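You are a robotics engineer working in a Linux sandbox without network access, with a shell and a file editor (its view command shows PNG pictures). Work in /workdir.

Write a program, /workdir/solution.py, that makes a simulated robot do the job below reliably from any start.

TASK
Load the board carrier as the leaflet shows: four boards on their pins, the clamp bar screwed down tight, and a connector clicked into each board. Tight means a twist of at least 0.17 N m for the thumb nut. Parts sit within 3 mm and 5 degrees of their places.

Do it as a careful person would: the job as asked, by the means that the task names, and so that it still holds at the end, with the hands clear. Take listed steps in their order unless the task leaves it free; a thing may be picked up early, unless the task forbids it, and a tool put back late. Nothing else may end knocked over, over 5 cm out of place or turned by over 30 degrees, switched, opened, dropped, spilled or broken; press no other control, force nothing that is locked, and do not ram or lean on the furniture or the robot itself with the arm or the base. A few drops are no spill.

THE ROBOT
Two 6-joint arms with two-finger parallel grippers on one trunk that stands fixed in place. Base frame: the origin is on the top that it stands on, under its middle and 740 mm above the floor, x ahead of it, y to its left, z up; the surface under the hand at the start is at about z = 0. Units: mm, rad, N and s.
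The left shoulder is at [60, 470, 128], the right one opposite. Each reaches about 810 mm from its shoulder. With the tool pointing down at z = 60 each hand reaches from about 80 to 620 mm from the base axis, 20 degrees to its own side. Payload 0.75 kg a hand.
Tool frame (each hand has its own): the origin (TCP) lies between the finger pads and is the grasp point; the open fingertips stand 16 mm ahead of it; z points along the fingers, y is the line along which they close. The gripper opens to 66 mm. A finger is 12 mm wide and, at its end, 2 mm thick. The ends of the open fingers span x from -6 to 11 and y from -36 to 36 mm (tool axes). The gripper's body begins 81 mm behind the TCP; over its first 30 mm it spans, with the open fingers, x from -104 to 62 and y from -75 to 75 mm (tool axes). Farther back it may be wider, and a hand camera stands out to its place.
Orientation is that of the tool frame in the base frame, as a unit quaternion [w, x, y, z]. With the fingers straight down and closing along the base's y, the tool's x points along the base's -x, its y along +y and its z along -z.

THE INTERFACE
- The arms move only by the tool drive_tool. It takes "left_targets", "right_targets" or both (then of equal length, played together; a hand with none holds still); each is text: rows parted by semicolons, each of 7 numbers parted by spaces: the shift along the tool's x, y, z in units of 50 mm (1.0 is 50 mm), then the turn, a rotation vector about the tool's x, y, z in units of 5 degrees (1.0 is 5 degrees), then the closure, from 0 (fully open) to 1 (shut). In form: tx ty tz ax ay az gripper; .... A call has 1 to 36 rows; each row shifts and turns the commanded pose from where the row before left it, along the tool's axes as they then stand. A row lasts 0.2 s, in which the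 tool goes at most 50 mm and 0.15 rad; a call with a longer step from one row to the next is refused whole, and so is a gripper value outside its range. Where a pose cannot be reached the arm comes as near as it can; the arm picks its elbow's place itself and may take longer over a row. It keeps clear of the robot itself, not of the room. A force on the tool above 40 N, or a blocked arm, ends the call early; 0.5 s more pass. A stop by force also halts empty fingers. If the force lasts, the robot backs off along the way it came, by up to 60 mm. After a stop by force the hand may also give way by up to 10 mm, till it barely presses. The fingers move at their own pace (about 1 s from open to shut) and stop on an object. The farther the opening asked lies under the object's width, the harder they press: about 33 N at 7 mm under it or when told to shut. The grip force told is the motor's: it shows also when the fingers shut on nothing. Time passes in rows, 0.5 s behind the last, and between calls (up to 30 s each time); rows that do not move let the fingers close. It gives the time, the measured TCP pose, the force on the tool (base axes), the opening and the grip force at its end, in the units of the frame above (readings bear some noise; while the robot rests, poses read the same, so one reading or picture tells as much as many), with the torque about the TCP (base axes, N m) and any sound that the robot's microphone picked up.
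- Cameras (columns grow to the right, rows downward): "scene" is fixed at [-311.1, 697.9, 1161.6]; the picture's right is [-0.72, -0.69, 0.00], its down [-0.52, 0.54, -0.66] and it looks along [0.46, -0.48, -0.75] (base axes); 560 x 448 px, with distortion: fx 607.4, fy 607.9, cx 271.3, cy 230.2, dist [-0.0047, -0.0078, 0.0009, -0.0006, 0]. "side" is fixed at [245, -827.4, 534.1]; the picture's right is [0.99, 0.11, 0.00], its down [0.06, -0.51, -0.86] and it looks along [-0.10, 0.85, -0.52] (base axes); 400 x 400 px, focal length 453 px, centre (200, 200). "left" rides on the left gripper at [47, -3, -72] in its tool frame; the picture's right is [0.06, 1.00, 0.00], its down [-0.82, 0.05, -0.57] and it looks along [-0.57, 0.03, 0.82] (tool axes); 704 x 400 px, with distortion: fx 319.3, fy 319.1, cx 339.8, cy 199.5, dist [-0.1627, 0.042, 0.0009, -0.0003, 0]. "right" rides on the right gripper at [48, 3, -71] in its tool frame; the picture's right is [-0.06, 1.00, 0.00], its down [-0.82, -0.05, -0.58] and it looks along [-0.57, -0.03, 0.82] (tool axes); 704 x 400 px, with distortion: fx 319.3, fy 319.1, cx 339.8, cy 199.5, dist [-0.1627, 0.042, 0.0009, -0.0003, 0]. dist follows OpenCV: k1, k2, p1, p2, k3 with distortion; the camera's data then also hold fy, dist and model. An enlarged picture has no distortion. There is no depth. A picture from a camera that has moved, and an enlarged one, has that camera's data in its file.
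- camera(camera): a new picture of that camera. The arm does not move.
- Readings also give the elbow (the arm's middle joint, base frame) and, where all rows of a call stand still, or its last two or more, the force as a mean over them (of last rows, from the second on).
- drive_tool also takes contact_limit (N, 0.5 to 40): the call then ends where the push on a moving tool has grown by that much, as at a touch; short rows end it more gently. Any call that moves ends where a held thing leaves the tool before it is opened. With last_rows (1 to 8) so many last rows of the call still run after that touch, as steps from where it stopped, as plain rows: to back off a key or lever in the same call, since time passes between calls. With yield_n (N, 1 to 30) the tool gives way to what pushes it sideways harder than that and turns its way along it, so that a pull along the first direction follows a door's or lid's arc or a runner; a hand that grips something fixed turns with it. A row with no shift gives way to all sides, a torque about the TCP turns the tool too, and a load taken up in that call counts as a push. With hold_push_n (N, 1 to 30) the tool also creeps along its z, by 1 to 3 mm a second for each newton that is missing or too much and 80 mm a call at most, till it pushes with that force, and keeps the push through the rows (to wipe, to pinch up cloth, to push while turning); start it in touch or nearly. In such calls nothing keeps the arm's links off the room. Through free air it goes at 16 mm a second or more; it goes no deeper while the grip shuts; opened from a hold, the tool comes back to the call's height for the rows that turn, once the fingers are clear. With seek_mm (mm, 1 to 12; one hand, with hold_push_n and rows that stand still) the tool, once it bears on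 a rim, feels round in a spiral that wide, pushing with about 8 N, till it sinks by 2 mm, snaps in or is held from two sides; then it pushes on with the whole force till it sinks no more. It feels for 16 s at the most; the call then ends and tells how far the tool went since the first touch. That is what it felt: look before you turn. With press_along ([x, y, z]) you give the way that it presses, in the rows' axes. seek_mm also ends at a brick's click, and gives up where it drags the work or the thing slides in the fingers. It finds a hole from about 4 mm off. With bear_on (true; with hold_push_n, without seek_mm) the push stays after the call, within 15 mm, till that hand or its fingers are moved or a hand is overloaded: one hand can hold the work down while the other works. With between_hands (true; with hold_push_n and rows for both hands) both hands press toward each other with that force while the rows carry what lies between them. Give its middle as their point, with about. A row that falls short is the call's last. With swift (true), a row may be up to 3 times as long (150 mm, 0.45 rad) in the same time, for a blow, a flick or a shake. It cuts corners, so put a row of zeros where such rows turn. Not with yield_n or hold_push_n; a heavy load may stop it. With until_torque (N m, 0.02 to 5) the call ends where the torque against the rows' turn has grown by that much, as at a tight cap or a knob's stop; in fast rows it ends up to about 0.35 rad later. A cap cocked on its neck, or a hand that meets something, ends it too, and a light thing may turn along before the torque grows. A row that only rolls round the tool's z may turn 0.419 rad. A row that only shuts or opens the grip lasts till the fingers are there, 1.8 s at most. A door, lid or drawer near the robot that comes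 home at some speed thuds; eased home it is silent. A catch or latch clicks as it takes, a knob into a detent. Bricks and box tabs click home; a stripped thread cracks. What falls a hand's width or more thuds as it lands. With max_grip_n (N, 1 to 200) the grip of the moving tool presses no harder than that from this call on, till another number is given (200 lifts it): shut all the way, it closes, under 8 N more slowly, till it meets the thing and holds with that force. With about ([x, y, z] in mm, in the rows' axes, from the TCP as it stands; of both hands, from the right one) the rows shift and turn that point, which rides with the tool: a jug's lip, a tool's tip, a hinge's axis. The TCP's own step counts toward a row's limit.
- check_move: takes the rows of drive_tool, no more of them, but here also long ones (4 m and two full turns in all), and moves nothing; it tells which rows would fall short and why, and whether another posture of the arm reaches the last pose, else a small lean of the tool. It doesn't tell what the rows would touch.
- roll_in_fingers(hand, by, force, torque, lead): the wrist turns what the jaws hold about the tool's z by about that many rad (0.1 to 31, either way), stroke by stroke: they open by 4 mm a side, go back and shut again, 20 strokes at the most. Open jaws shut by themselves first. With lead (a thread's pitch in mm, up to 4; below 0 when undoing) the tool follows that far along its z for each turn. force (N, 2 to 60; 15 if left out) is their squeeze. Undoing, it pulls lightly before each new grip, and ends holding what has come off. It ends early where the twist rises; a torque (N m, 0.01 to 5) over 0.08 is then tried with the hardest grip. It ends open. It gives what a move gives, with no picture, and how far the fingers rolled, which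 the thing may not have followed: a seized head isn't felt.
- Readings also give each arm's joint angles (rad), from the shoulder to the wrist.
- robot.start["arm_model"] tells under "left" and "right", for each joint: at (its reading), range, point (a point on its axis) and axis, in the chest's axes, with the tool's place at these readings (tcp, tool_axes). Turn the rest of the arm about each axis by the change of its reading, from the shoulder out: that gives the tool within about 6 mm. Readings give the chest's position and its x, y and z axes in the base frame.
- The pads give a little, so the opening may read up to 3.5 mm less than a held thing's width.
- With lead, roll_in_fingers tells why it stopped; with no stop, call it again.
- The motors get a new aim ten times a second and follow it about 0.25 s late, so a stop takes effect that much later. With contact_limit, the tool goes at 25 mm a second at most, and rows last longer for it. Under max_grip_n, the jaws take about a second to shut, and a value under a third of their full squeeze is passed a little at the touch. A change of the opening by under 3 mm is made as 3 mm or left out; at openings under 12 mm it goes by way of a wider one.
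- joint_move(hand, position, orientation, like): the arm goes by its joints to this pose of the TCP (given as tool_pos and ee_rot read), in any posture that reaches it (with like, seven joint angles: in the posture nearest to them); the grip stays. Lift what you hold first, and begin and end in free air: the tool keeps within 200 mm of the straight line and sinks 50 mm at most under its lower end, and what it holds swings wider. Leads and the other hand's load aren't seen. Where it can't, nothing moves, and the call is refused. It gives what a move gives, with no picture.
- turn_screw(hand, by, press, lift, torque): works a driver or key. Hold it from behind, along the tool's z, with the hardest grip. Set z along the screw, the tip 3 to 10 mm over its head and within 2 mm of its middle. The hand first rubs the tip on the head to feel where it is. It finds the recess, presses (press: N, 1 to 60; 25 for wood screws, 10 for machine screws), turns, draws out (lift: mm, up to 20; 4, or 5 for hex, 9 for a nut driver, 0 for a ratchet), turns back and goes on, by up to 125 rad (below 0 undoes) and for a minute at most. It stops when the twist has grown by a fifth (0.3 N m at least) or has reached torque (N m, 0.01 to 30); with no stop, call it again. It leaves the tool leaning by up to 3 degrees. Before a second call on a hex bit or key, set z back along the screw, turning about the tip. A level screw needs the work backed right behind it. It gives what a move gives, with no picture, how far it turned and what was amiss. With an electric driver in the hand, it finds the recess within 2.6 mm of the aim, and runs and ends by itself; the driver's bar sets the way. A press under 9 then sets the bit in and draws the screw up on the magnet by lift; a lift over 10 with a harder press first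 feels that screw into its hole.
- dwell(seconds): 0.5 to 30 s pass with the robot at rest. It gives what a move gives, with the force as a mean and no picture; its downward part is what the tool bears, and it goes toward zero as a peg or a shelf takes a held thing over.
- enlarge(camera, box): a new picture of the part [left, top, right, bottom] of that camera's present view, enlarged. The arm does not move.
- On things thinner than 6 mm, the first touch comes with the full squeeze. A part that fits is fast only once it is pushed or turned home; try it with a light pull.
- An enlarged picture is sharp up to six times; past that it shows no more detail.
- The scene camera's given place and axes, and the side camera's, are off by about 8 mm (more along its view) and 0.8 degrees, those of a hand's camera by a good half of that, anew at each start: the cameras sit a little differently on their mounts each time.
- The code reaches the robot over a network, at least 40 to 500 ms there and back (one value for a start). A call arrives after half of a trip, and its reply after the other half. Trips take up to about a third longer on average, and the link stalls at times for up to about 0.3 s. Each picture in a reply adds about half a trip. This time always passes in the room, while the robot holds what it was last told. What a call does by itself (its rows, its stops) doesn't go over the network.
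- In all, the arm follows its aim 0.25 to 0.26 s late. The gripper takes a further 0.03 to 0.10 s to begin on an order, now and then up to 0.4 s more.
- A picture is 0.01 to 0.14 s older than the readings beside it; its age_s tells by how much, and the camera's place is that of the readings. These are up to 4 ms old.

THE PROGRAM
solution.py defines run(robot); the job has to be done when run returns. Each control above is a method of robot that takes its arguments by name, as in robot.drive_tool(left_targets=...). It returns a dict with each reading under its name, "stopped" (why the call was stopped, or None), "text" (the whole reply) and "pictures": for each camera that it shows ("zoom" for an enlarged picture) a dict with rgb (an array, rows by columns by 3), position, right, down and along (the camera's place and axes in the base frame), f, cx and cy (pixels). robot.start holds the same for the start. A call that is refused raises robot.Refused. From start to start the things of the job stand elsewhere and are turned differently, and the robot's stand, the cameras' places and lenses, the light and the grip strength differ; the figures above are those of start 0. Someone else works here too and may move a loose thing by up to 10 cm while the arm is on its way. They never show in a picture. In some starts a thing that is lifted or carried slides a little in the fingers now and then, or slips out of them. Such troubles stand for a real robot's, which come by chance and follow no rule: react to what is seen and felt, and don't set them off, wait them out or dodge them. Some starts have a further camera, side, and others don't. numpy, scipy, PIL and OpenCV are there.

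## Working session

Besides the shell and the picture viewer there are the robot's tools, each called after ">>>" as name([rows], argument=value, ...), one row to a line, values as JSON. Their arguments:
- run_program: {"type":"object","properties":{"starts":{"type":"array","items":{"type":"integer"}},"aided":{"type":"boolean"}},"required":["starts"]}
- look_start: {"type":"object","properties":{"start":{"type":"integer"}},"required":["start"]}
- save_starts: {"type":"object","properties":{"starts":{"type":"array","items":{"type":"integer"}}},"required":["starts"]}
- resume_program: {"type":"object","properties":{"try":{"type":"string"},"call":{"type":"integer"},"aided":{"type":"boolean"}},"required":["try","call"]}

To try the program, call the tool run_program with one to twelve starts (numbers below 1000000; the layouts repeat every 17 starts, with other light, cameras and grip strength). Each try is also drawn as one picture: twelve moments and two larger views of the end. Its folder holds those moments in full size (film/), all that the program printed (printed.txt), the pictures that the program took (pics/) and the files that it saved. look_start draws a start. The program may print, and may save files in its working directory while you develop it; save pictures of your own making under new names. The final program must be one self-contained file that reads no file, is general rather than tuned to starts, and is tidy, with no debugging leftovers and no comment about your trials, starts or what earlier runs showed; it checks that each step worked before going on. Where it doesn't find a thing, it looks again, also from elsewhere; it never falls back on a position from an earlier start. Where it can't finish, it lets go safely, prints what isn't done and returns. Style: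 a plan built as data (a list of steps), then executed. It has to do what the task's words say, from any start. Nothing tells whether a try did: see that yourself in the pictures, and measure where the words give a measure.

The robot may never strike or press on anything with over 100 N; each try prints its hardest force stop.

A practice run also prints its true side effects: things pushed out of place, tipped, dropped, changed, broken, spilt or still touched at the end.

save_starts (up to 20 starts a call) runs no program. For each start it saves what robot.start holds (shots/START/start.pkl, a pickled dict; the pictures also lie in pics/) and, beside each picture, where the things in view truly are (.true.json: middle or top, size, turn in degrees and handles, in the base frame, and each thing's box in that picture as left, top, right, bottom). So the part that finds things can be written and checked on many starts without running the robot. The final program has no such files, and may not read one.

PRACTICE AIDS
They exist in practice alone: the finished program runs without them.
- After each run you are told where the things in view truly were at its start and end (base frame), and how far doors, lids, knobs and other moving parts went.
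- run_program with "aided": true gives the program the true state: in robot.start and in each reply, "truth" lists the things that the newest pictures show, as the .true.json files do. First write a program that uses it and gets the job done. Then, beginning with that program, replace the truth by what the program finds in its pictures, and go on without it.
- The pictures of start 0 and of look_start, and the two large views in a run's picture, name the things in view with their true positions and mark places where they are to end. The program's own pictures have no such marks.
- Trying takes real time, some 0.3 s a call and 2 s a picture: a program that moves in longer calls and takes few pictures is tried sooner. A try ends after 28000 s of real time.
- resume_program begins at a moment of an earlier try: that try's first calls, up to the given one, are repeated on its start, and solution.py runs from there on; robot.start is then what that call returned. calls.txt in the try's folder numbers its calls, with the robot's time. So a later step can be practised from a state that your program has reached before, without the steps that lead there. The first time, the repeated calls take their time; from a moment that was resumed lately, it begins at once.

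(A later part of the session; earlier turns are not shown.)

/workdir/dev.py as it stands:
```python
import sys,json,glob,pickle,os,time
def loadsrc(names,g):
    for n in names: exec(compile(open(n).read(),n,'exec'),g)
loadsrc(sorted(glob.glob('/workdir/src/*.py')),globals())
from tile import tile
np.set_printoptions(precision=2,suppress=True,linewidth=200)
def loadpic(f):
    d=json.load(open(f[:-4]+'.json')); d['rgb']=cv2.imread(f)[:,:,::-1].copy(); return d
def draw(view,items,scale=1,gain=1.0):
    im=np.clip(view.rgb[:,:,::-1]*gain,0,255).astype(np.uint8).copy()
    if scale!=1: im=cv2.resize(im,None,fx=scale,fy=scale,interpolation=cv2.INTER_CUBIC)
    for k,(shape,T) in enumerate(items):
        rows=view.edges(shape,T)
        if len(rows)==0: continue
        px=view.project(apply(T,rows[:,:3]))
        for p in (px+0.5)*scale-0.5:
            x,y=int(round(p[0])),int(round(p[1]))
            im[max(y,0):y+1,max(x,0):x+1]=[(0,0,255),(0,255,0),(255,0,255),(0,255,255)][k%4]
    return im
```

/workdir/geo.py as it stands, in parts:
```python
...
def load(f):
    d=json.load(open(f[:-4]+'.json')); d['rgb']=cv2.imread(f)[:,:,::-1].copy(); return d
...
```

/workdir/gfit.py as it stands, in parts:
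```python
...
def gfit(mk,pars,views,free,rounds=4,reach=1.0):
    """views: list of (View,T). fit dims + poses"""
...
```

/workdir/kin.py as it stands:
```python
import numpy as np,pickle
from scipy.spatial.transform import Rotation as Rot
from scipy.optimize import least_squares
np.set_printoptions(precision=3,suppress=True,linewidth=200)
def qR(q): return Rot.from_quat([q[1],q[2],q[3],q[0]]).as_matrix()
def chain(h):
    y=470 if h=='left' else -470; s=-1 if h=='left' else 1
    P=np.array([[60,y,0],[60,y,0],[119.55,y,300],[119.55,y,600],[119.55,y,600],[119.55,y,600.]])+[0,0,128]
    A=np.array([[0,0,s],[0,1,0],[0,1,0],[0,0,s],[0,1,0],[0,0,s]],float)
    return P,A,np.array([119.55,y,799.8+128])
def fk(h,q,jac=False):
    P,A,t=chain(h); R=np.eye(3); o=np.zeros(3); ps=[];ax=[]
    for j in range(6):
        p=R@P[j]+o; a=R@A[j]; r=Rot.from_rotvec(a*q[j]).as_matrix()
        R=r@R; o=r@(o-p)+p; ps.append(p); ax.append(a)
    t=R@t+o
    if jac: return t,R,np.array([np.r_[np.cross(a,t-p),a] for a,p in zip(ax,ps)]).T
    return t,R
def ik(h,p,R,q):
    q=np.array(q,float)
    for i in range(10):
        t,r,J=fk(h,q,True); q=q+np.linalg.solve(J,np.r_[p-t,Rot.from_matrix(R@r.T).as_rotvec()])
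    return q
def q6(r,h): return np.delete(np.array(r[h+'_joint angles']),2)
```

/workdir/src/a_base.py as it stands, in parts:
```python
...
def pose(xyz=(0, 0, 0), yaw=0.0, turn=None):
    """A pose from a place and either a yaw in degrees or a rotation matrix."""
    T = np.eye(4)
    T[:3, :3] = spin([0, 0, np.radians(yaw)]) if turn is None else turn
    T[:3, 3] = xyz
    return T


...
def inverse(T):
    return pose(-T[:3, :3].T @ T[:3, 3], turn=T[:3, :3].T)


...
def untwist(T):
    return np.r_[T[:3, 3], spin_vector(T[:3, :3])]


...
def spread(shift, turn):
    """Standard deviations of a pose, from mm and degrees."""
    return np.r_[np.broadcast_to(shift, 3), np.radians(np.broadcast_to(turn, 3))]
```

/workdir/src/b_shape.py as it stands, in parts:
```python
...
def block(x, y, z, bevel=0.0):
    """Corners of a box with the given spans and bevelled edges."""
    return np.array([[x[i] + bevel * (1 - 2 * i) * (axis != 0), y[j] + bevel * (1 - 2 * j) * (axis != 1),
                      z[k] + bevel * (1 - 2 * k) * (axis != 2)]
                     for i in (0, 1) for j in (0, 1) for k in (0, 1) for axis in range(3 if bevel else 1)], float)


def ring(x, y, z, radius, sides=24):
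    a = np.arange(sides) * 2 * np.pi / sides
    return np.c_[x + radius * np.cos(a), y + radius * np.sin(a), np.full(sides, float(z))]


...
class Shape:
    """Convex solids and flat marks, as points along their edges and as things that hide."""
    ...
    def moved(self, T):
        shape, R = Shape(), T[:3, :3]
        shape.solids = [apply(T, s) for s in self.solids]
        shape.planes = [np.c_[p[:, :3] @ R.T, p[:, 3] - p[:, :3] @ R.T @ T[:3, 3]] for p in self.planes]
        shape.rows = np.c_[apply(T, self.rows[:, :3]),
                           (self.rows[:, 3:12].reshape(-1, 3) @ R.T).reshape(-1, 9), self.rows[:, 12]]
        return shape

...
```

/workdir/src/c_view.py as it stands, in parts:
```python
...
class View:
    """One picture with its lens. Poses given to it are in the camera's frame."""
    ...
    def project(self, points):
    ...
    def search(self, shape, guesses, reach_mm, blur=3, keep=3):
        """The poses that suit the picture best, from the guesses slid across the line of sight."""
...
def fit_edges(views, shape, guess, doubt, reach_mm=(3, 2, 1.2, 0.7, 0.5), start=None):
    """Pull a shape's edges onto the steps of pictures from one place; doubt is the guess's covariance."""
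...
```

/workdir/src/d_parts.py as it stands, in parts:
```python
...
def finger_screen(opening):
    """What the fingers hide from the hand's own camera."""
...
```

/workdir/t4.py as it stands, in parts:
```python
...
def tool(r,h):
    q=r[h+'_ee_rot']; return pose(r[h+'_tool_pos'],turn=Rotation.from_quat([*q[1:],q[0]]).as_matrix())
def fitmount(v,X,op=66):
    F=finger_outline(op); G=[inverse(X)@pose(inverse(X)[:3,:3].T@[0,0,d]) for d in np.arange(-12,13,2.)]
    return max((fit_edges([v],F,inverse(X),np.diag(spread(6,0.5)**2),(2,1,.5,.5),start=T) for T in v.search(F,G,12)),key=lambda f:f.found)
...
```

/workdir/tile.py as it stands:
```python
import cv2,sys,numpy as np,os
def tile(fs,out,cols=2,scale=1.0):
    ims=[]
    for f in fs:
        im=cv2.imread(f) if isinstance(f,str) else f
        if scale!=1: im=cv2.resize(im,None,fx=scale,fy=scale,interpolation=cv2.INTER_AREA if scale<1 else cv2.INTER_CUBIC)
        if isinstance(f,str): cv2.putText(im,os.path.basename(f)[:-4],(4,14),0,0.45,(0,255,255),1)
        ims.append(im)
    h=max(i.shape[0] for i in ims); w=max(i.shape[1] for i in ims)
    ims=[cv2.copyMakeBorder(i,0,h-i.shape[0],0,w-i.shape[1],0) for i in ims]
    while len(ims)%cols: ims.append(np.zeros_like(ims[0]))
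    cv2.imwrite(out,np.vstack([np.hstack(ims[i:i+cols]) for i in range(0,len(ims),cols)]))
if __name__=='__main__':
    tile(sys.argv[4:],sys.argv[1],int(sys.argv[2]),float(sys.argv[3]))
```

View /workdir/v/a.png

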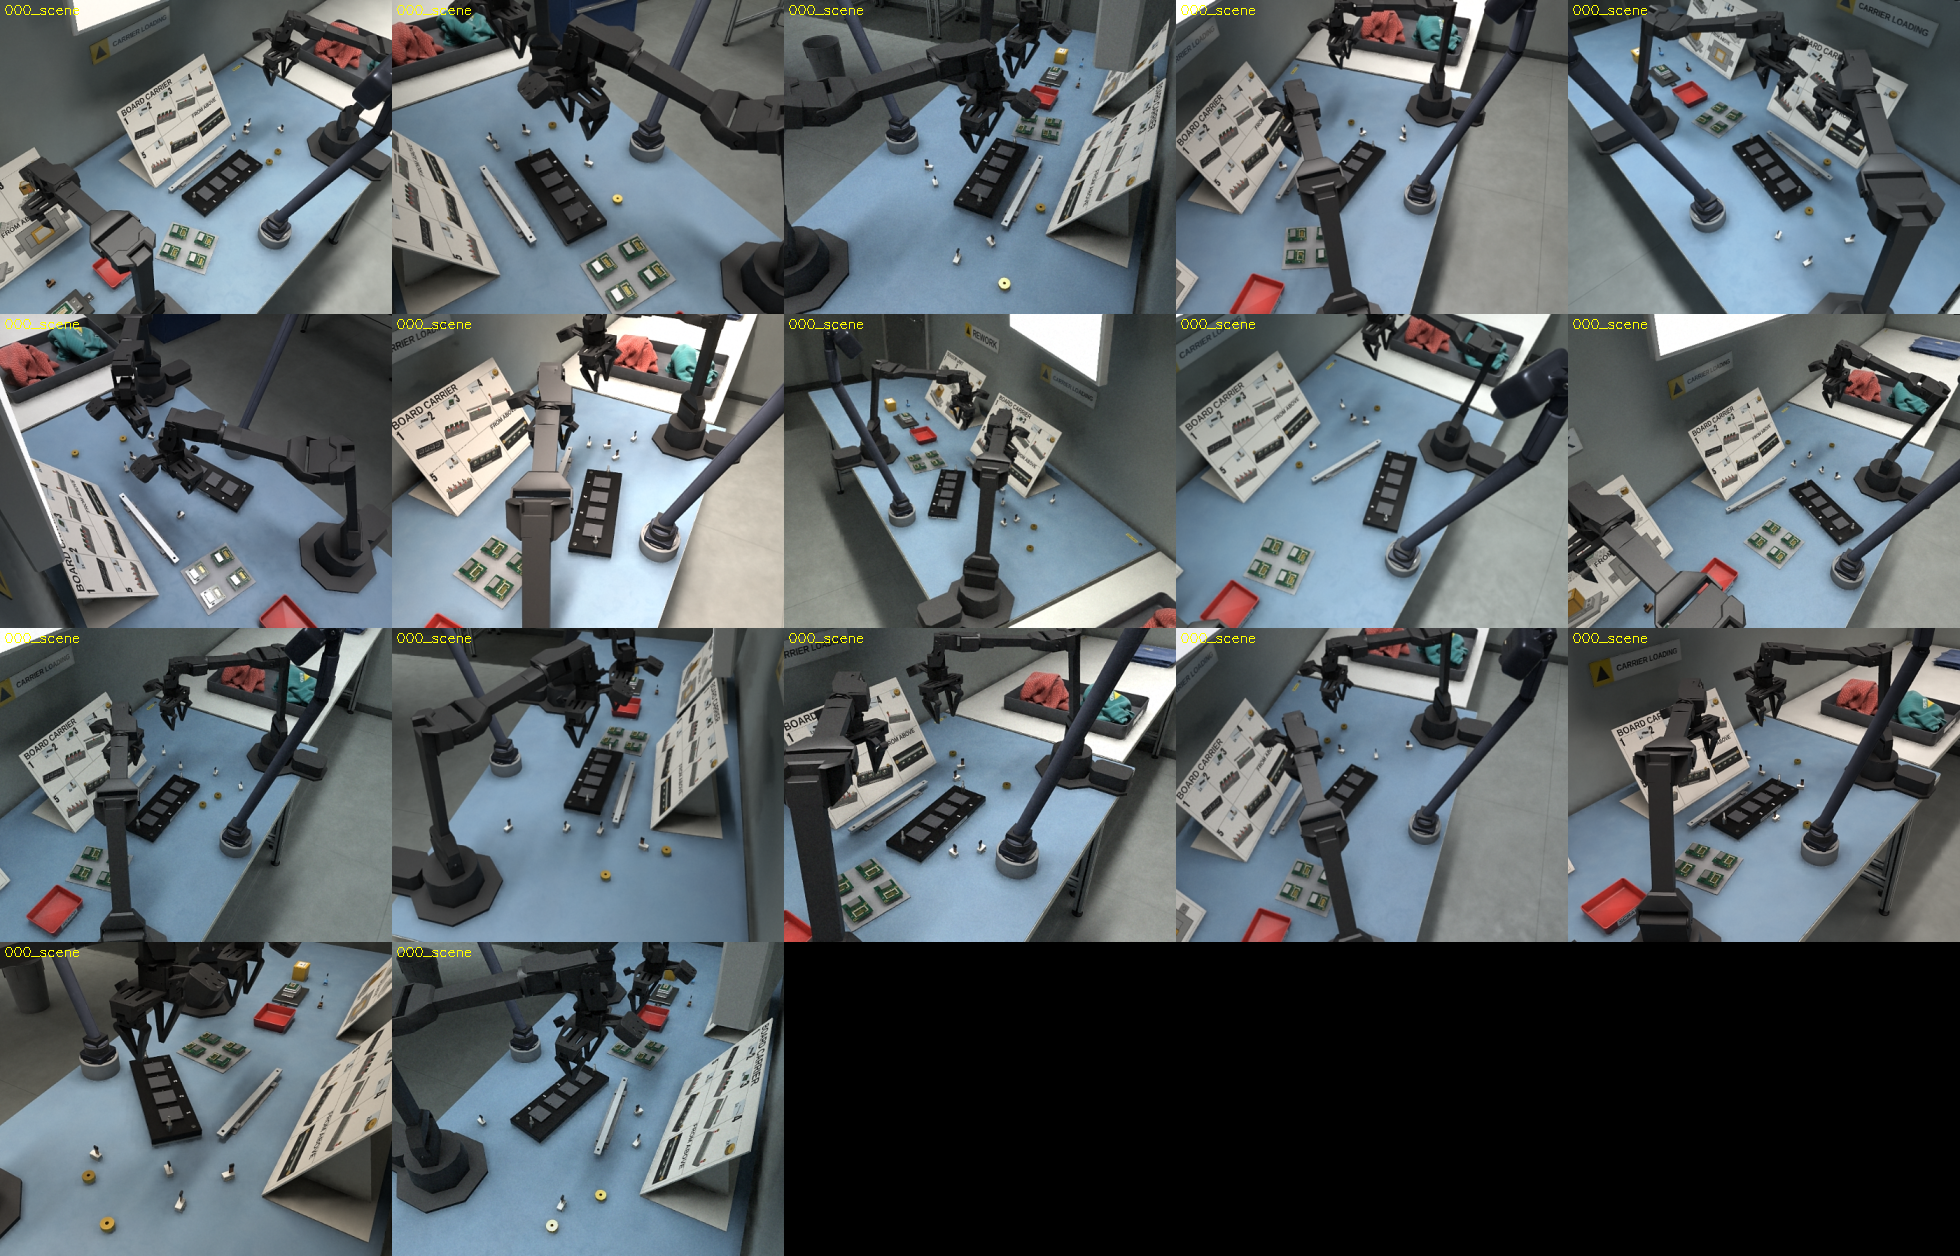

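View /workdir/v/b.png

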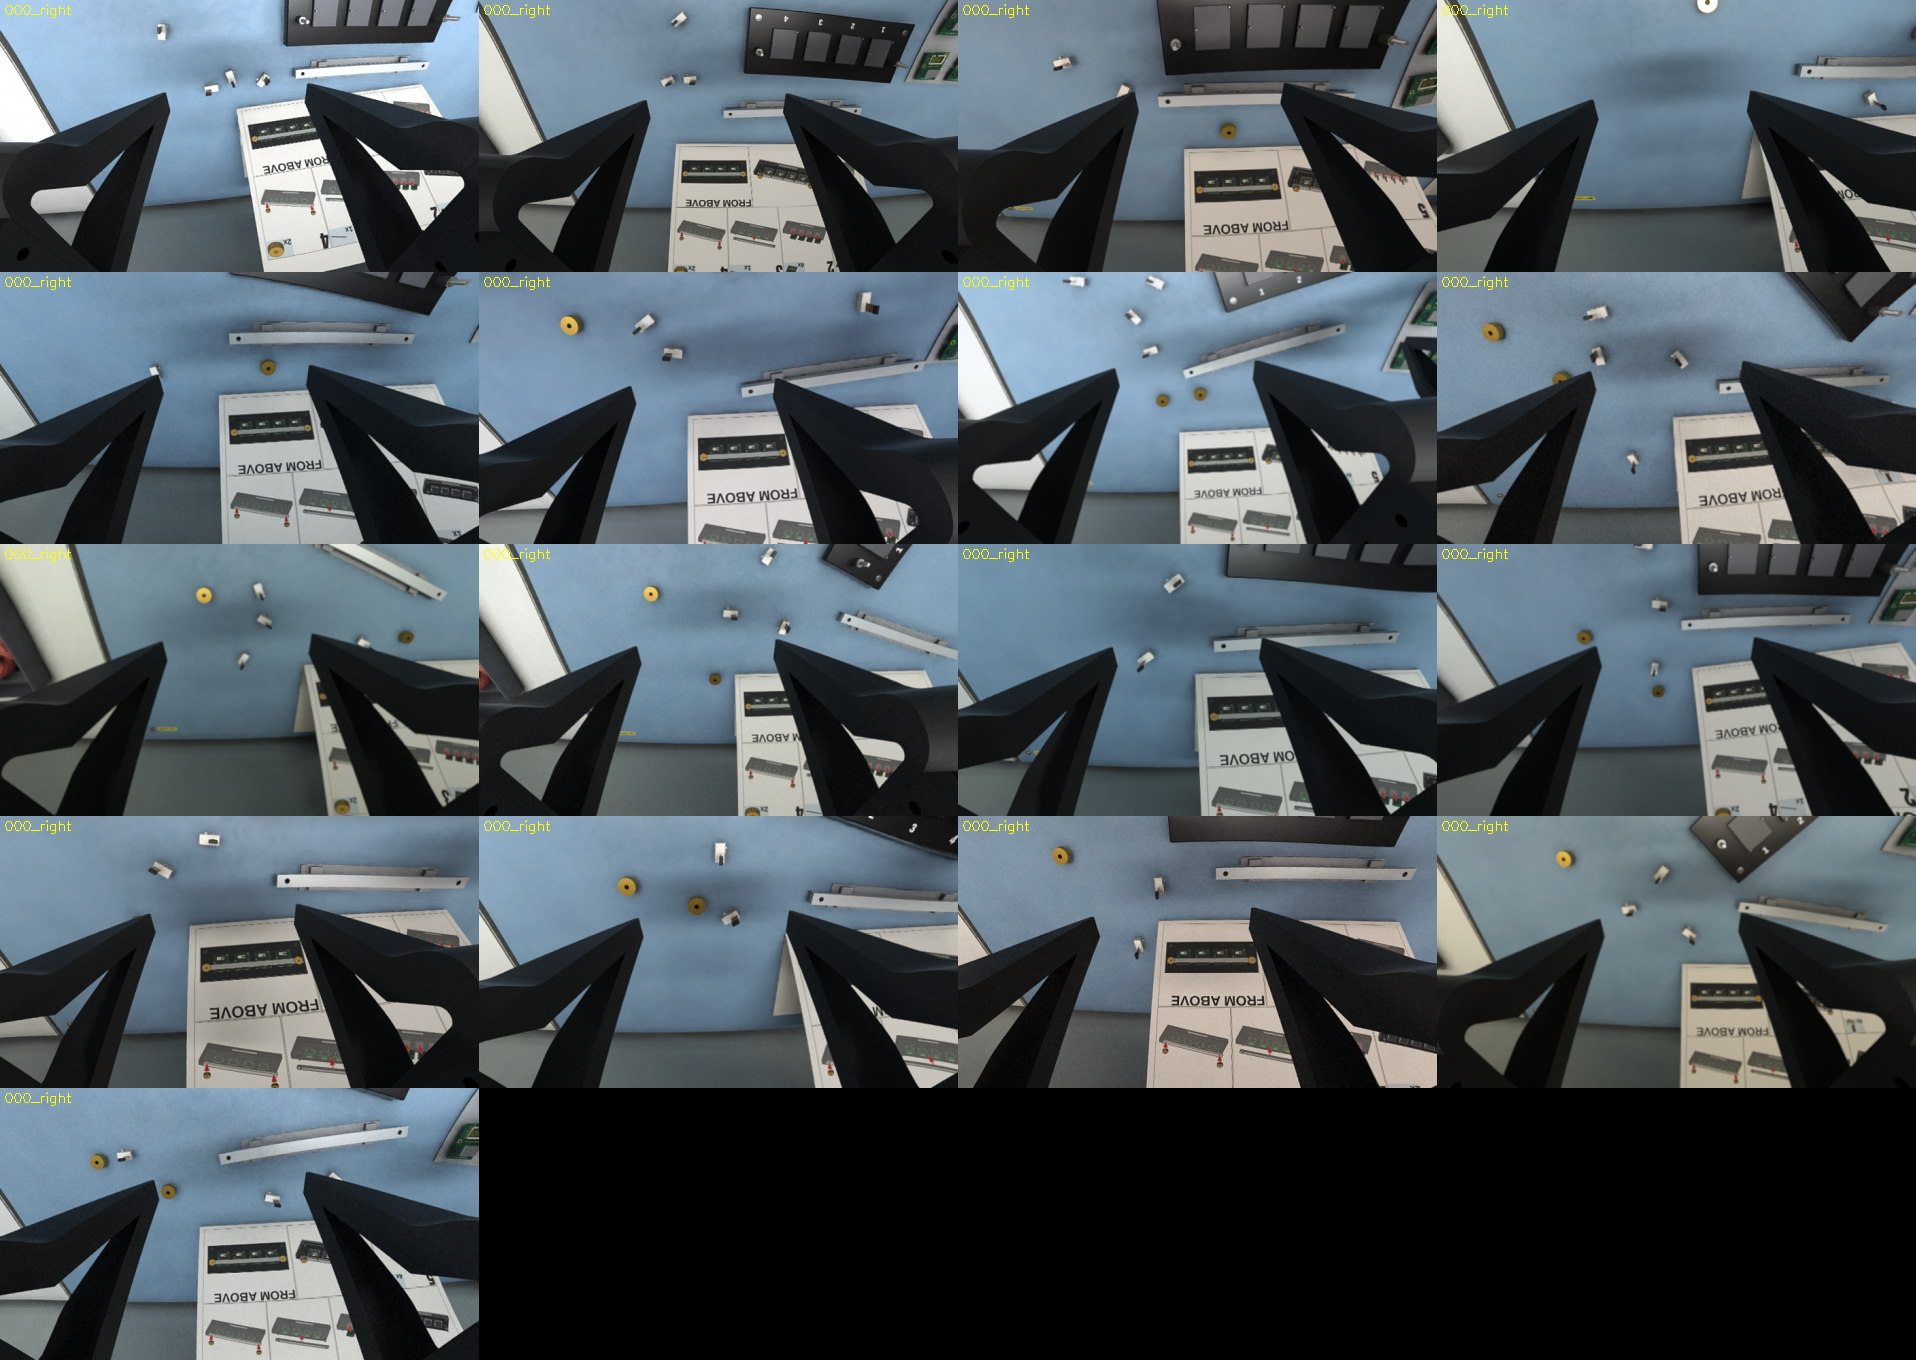

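```bash
cd /workdir; python3 - <<'E'
from dev import *
D=pickle.load(open('runs/007_start10/log.pkl','rb'))
print(type(D), len(D))
L=D if isinstance(D,list) else D['log']
for i,e in enumerate(L):
    if i in (0,1,2,3,4,5,6,23,24,25,26,27,28,29,30,31,32,33): print(i,e['th']['name'],e['h'],np.round(e['cp']),[(p['rgb'].shape[:2],round(p['f']),round(p['cx'],1),round(p['cy'],1)) for p in e['pics']][:3],len(e['pics']))
tile([L[i]['pics'][k]['rgb'][:,:,::-1].copy() for i,k in ((27,1),(28,1),(29,1),(30,1),(31,1),(32,1))],'v/a.png',3,0.8)
E
```

```text
<class 'list'> 35
0 board carrier right [ 257. -123.  120.] [((400, 704), 319, 339.8, 199.5), ((397, 704), 728, 351.0, 494.1), ((397, 704), 791, 351.2, 197.2)] 4
1 board carrier right [ 217. -123.   96.] [((400, 704), 319, 339.8, 199.5), ((397, 704), 728, 351.0, 494.1), ((397, 704), 791, 351.2, 197.2)] 4
2 board carrier right [ 236. -141.  119.] [((400, 704), 319, 339.8, 199.5), ((397, 704), 728, 351.0, 494.1), ((397, 704), 791, 351.2, 197.2)] 4
3 board carrier right [ 278. -145.  128.] [((400, 704), 319, 339.8, 199.5), ((397, 704), 728, 351.0, 494.1), ((397, 704), 791, 351.2, 197.2)] 4
4 board carrier right [ 279. -183.   94.] [((400, 704), 319, 339.8, 199.5), ((397, 704), 728, 351.0, 494.1), ((397, 704), 791, 351.2, 197.2)] 4
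5 board carrier right [ 308. -150.  119.] [((400, 704), 319, 339.8, 199.5), ((397, 704), 728, 351.0, 494.1), ((397, 704), 791, 351.2, 197.2)] 4
6 board carrier right [ 313. -138.  122.] [((400, 704), 319, 339.8, 199.5), ((397, 704), 728, 351.0, 494.1), ((397, 704), 791, 351.2, 197.2)] 4
23 board carrier left [241.  78. 114.] [((400, 704), 319, 339.8, 199.5), ((397, 704), 728, 351.0, 494.1), ((397, 704), 791, 351.2, 197.2)] 4
24 board carrier left [243. 131. 102.] [((400, 704), 319, 339.8, 199.5), ((397, 704), 728, 351.0, 494.1), ((397, 704), 791, 351.2, 197.2)] 4
25 board carrier left [286. 114. 123.] [((400, 704), 319, 339.8, 199.5), ((397, 704), 728, 351.0, 494.1), ((397, 704), 791, 351.2, 197.2)] 4
26 board carrier left [316. 103. 118.] [((400, 704), 319, 339.8, 199.5), ((397, 704), 728, 351.0, 494.1), ((397, 704), 791, 351.2, 197.2)] 4
27 sensor board left [225. 294.  70.] [((400, 704), 319, 339.8, 199.5), ((397, 704), 791, 351.2, 223.6)] 2
28 sensor board left [210. 290.  54.] [((400, 704), 319, 339.8, 199.5), ((397, 704), 791, 351.2, 223.6)] 2
29 sensor board left [235. 320.  76.] [((400, 704), 319, 339.8, 199.5), ((397, 704), 791, 351.2, 223.6)] 2
30 sensor board left [248. 343.  70.] [((400, 704), 319, 339.8, 199.5), ((397, 704), 791, 351.2, 223.6)] 2
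31 sensor board left [244. 358.  54.] [((400, 704), 319, 339.8, 199.5), ((397, 704), 791, 351.2, 223.6)] 2
32 sensor board left [277. 337.  73.] [((400, 704), 319, 339.8, 199.5), ((397, 704), 791, 351.2, 223.6)] 2
33 sensor board left [288. 317.  76.] [((400, 704), 319, 339.8, 199.5), ((397, 704), 791, 351.2, 223.6)] 2
```

View /workdir/v/a.png

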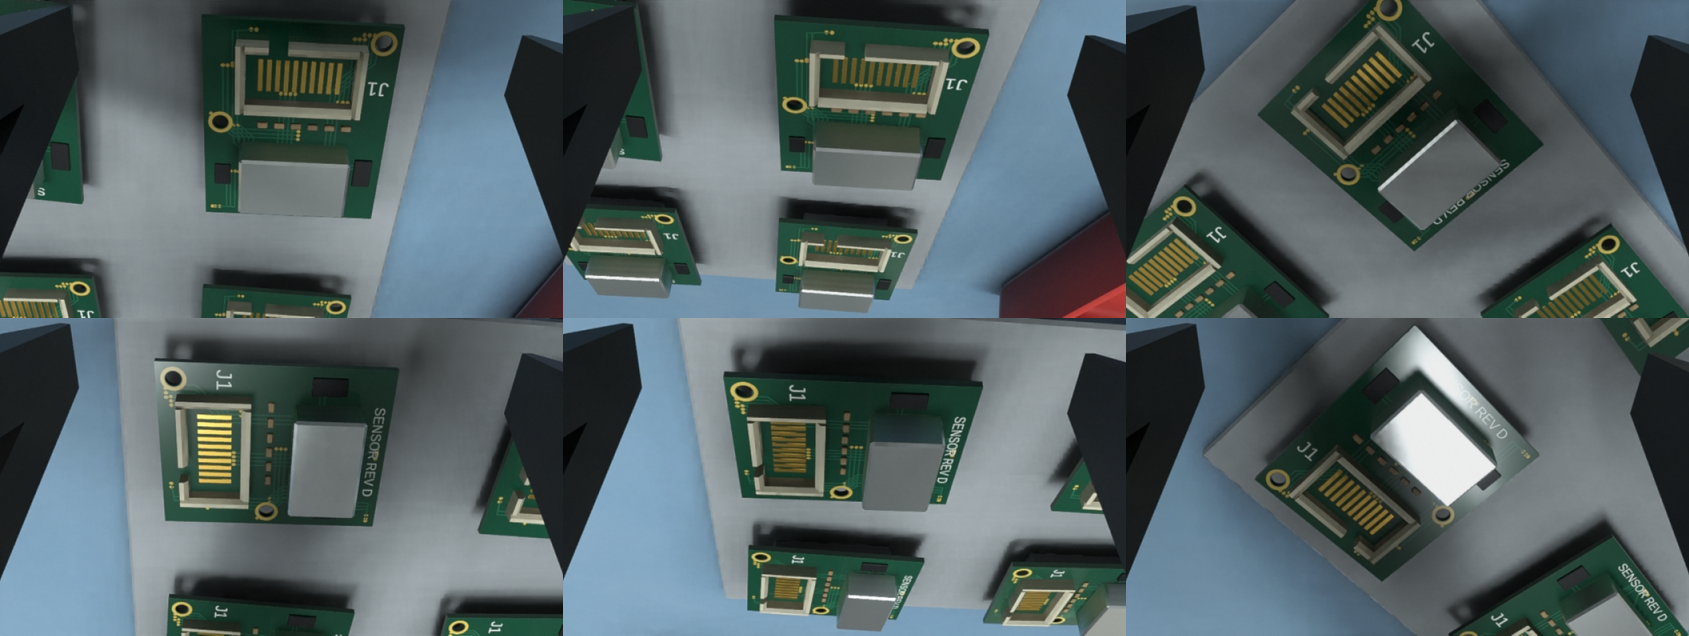

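```bash
cd /workdir; cat > g_board.py <<'E'
from gfit import *
import inspect
def board(t=1.7,cx=12.9,cy0=4.2,cy1=20,ch=10.5,cb=0.4,ox=14.3,oy0=-22.5,oy1=-5.5,ix=12.3,iy0=-20.3,iy1=-7.7,sh=5.6,k0=3,k1=7.3,hx=18,hy0=-23,hy1=-1,hr=1.7,gr=3.0,ax0=-19,ax1=-14.2,ay0=8,ay1=16,ah=3,bx0=15,bx1=19,by0=11,by1=17,bh=3):
    S=[block((-22,22),(-27,27),(0,t)),block((-cx,cx),(cy0,cy1),(t-cb,ch),cb),
       block((-ox,-ix),(oy0,oy1),(t,sh)),block((ix,ox),(oy0,oy1),(t,sh)),block((-ox,ox),(iy1,oy1),(t,sh)),
       block((-ox,k0),(oy0,iy0),(t,sh)),block((k1,ox),(oy0,iy0),(t,sh)),block((ax0,ax1),(ay0,ay1),(t,ah)),block((bx0,bx1),(by0,by1),(t,bh))]
    M=[ring(x,y,t,r) for x,y in ((-hx,hy0),(hx,hy1)) for r in (hr,gr)]
    return Shape(S,M,0.7)
def defaults(f): return {k:v.default for k,v in inspect.signature(f).parameters.items()}
def first(v,sh,W,reach=20):
    T0=inverse(v.told)@W
    G=[pose([0,0,d],a)@T0 for a in (0,-2,2,-4,4,-6,6) for d in (-12,-6,0,6,12)]
    return max((fit_edges([v],sh,T0,np.diag(spread(20,5)**2),(3,2,1,.6,.5),start=T) for T in v.search(sh,G,reach,5,6)),key=lambda f:f.found)
if __name__=='__main__':
    L=pickle.load(open('runs/007_start10/log.pkl','rb')); B=board(); vs=[]
    for e in L[27:34]:
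        th=e['th']; W=pose([*th['centre'][:2],12],th['yaw']); v=View(e['pics'][1]); f=first(v,B,W); print(round(f.found,2)); vs.append((v,f.T))
    P,Ts=gfit(board,defaults(board),vs,list(defaults(board)),6)
    pickle.dump((P,Ts),open('g_board.pkl','wb'))
    ims=[]
    for (v,_),T in zip(vs,Ts):
        c=v.project(T[:3,3]); im=draw(v,[(board(**P),T)],2.2,1.5); x,y=(c*2.2).astype(int); ims.append(cv2.copyMakeBorder(im,400,400,400,400,0)[y+80:y+720,x+80:x+720])
    tile(ims[:6],'v/a.png',3)
E
python3 g_board.py
```

```text
0.62
0.67
0.66
0.63
0.69
0.62
0.66
{'t': (1.72, 0.02), 'cx': (13.07, 0.01), 'cy0': (3.98, 0.01), 'cy1': (20.11, 0.01), 'ch': (10.7, 0.02), 'cb': (0.61, 0.01), 'ox': (14.45, 0.01), 'oy0': (-22.42, 0.01), 'oy1': (-5.55, 0.01), 'ix': (12.31, 0.01), 'iy0': (-20.39, 0.01), 'iy1': (-7.72, 0.01), 'sh': (5.67, 0.02), 'k0': (3.01, 0.02), 'k1': (7.24, 0.02), 'hx': (18.01, 0.01), 'hy0': (-23.0, 0.01), 'hy1': (-0.99, 0.01), 'hr': (1.91, 0.01), 'gr': (2.95, 0.01), 'ax0': (-19.67, 0.01), 'ax1': (-13.57, 0.02), 'ay0': (7.98, 0.02), 'ay1': (16.09, 0.02), 'ah': (2.4, 0.03), 'bx0': (15.5, 0.02), 'bx1': (19.54, 0.02), 'by0': (10.97, 0.03), 'by1': (17.08, 0.02), 'bh': (2.28, 0.04)} [np.float64(0.72), np.float64(0.75), np.float64(0.73), np.float64(0.7), np.float64(0.73), np.float64(0.65), np.float64(0.71)]
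```

View /workdir/v/a.png

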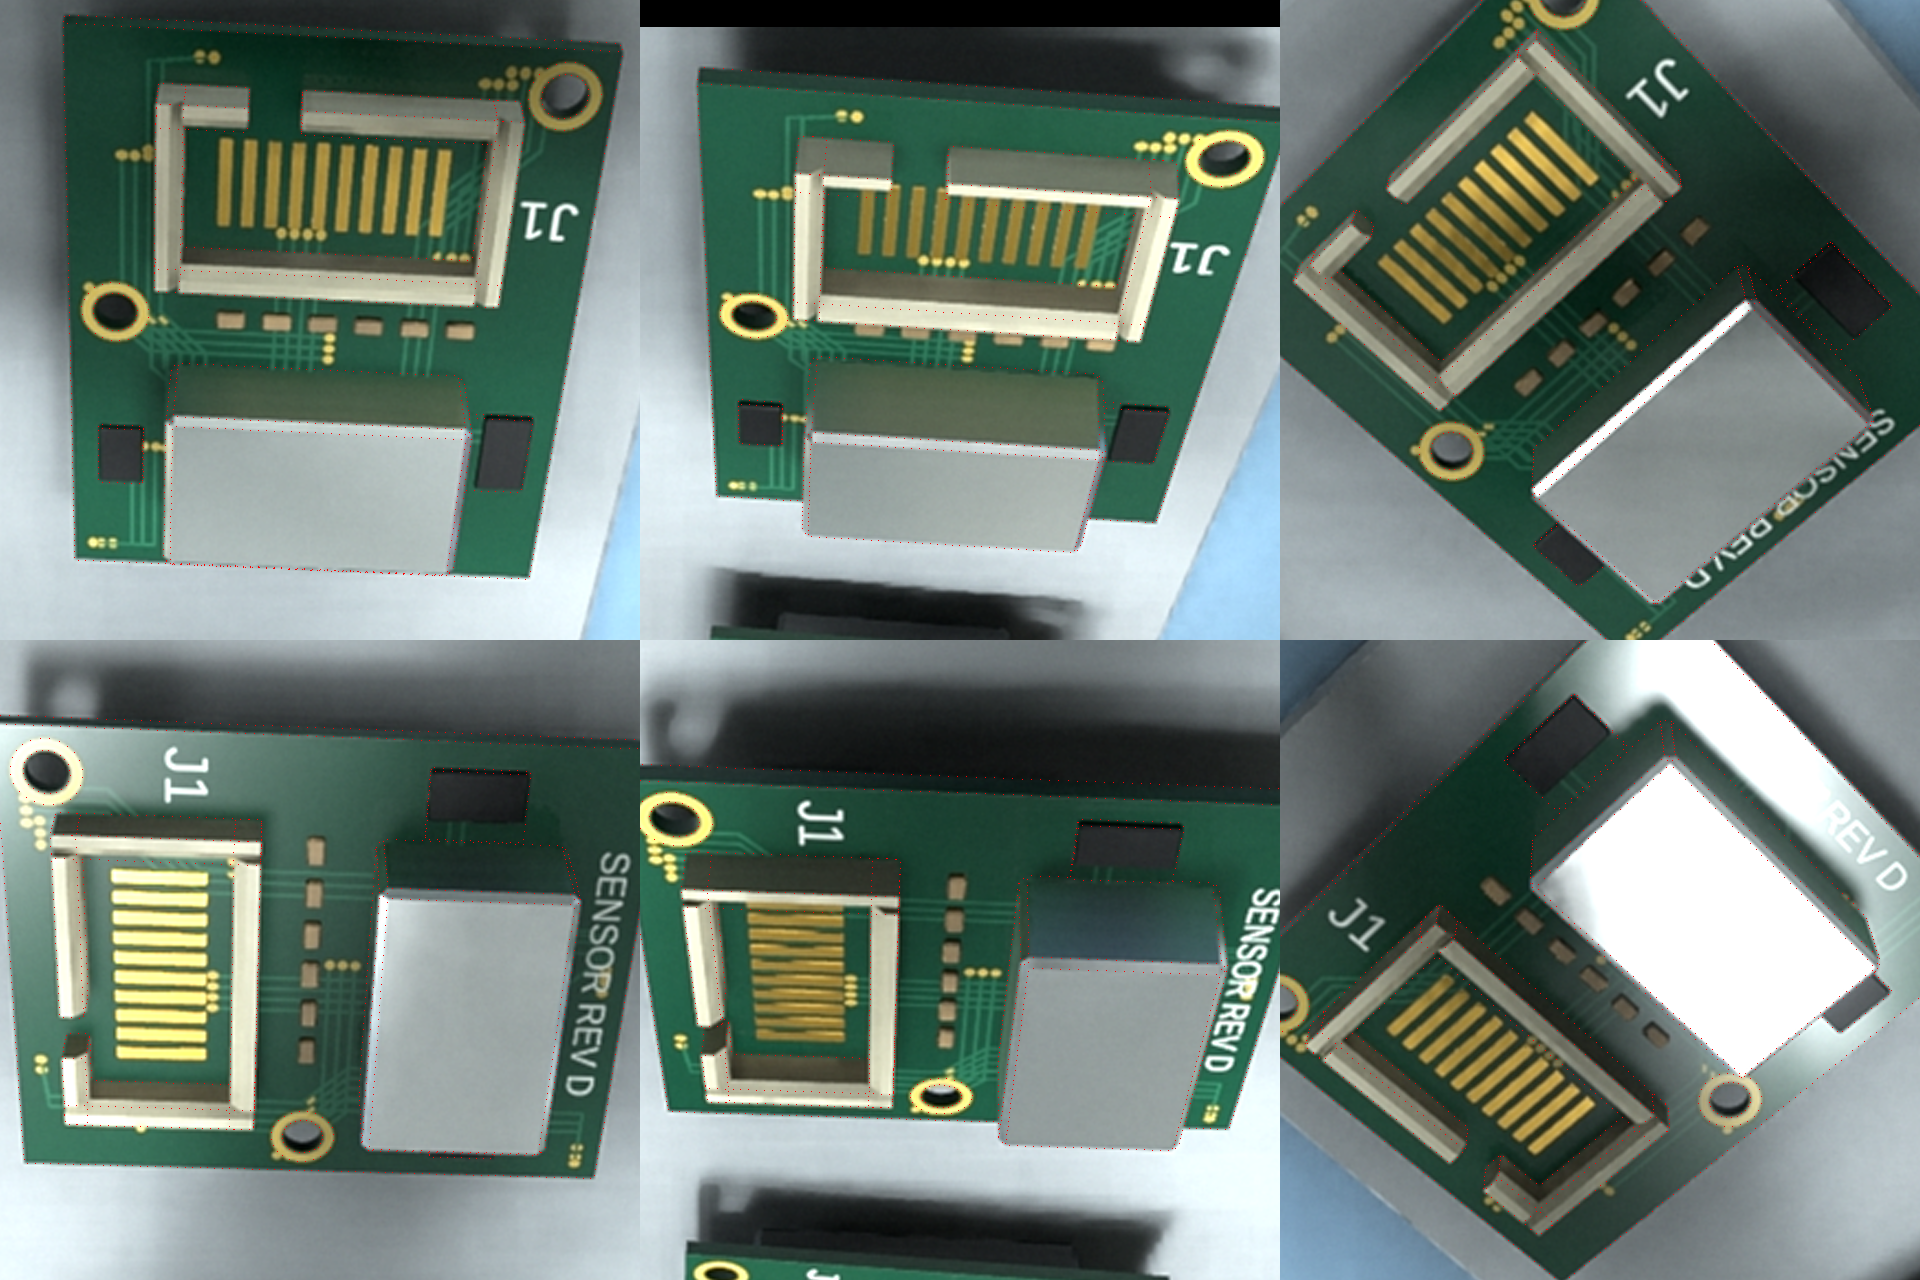

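```bash
cd /workdir; cat > g_car.py <<'E'
from g_board import *
from t4 import fitmount,tool
def carrier(a=20.2,y0=-24.7,y1=23.5,h=31,t=23.8,px=18,py0=-23,py1=-1,ph=37,sx=132.3,sy=12.3,sh=42,sr=6,bv=0.4,bx=135.6,by=-40,br=5.1,st=63,tr=2.9,pr=1.4,t0=7,pb=0.6,pt=0.7,pc=2.0,tc=1.3,tt=1.9,p=60):
    S=[block((-150,150),(-55,55),(t0,t),pb)];M=[]
    for k in (-1.5,-.5,.5,1.5):
        S.append(block((k*p-a,k*p+a),(y0,y1),(t-bv,h),bv))
        for x,y in ((-px,py0),(px,py1)): S.append(rod(k*p+x,y,(h,pr),(ph-pc,pr),(ph,pt)))
    for s in (-1,1):
        S+= [rod(s*sx,sy,(t,sr),(sh,sr)),rod(s*sx,sy,(sh,tr),(st-tc,tr),(st,tt))]
        M.append(ring(s*bx,by,t,br))
    return Shape(S,M,1.0)
if __name__=='__main__':
    L=pickle.load(open('runs/007_start10/log.pkl','rb')); C=carrier(); ims=[]; out=[]
    for i in (0,1,2,3,4,5,6,23,24,25,26):
        e=L[i]; th=e['th']; W=pose([*th['centre'][:2],0],th['yaw']); vs=[View(p) for p in e['pics']]; h=e['h']
        X=inverse(tool(e['r'],h))@vs[0].told; m=fitmount(vs[0],X)
        rel=[inverse(v.told)@vs[0].told for v in vs]
        if i==0: print([untwist(r)*[1,1,1,57,57,57] for r in rel])
        vs[0].screen=finger_screen(66).moved(m.T)
        f=first(vs[0],C,W,30); print(i,round(m.found,2),round(f.found,2)); out.append((vs,rel,f.T,m.T))
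        if i in (0,3,24): ims+=[draw(v,[(C,r@f.T)],1,1.8) for v,r in zip(vs[1:],rel[1:])]
    pickle.dump(out,open('g_car0.pkl','wb'))
    tile(ims,'v/a.png',3,0.9)
E
python3 g_car.py
```

```text
[array([0., 0., 0., 0., 0., 0.]), array([-0.1  ,  0.005,  0.004,  0.   ,  0.   ,  0.   ]), array([-0.097, -0.022,  0.1  ,  0.001, -0.006, -0.001]), array([-0.097, -0.022,  0.1  ,  0.001, -0.006, -0.001])]
0 0.91 0.65
1 0.92 0.44
2 0.86 0.51
3 0.97 0.65
4 0.94 0.62
5 0.92 0.6
6 0.85 0.56
23 0.85 0.5
24 0.86 0.43
25 0.95 0.61
26 0.91 0.63
```

View /workdir/v/a.png

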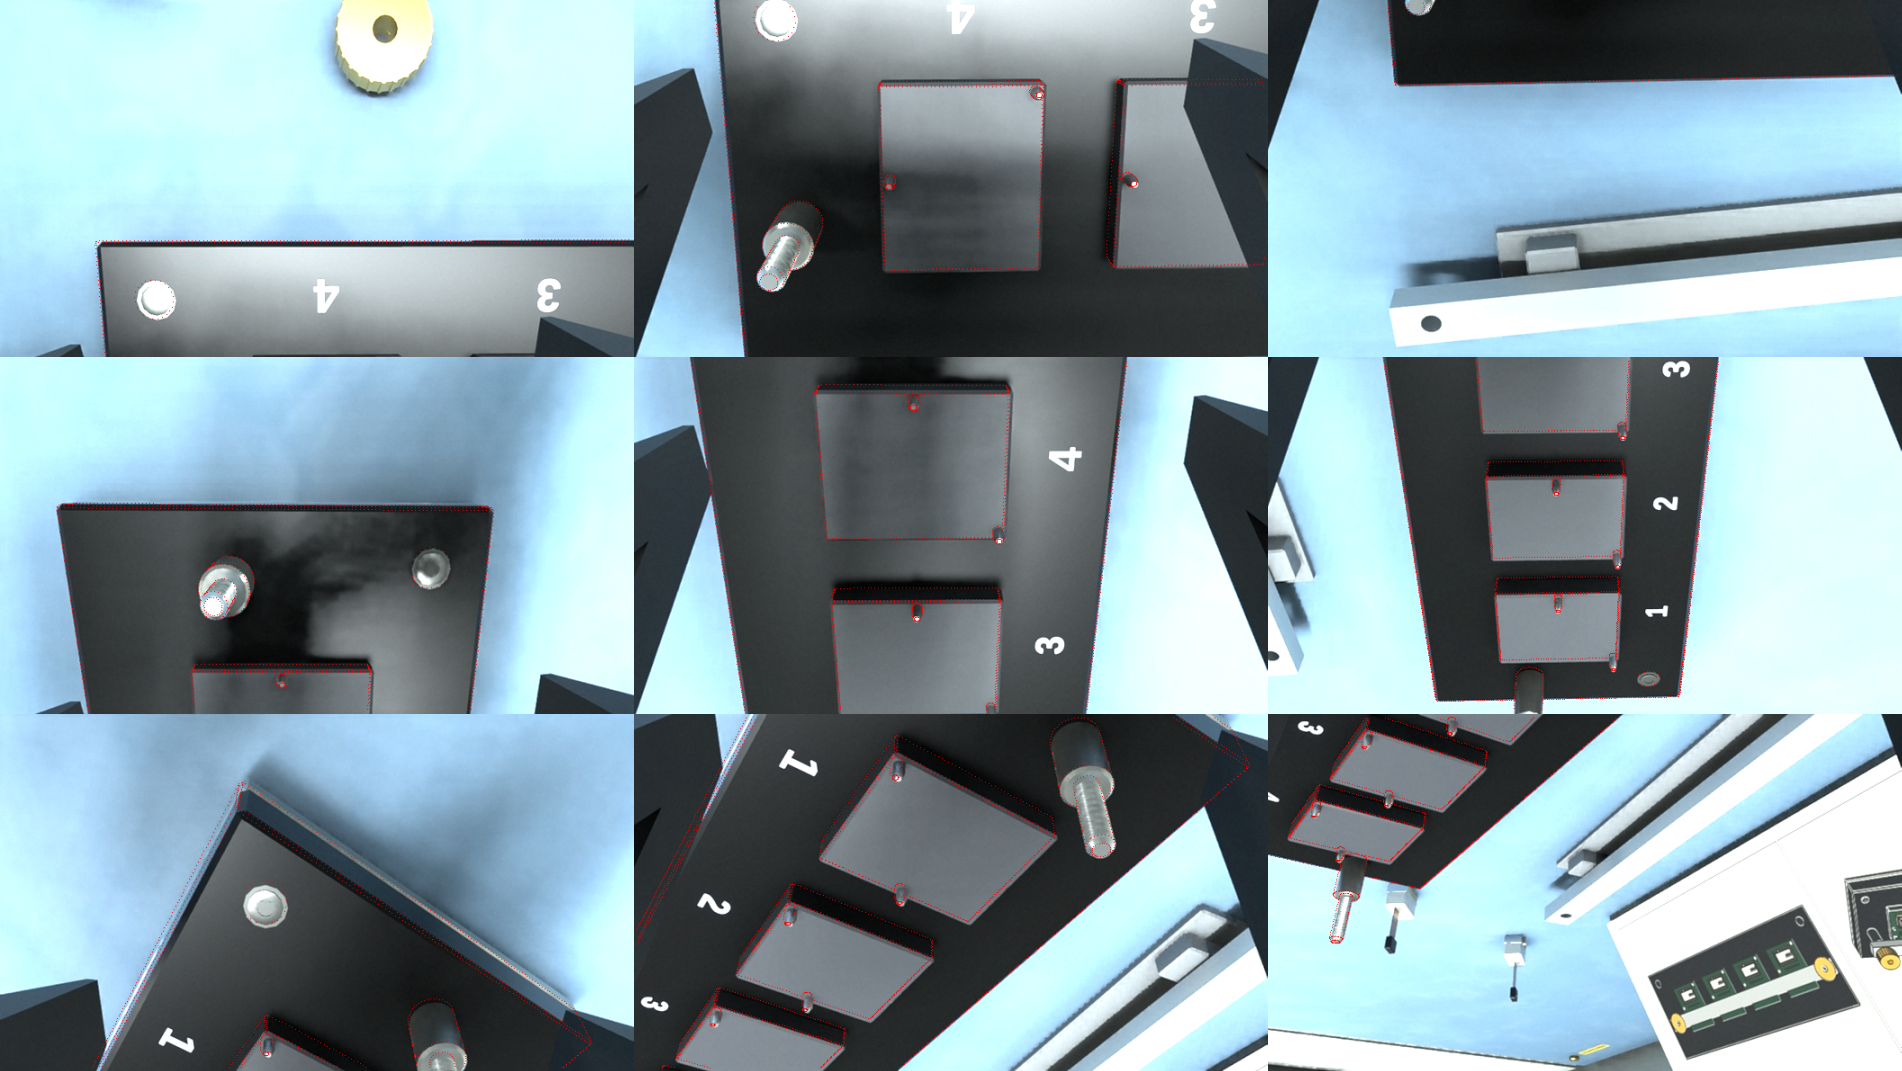

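```bash
cd /workdir; python3 - <<'E'
from dev import *
L=pickle.load(open('runs/007_start10/log.pkl','rb'))
g=lambda i,k,x,y,w=240,h=200,s=2.6: cv2.resize((255*(L[i]['pics'][k]['rgb'][y:y+h,x:x+w,::-1]/255.)**0.6).astype(np.uint8),None,fx=s,fy=s,interpolation=cv2.INTER_CUBIC)
tile([g(24,1,180,50),g(24,2,400,0),g(24,2,180,20),g(1,1,60,120),g(4,1,60,100),g(1,2,100,100)],'v/a.png',3)
E
```

```text
(no output)
```

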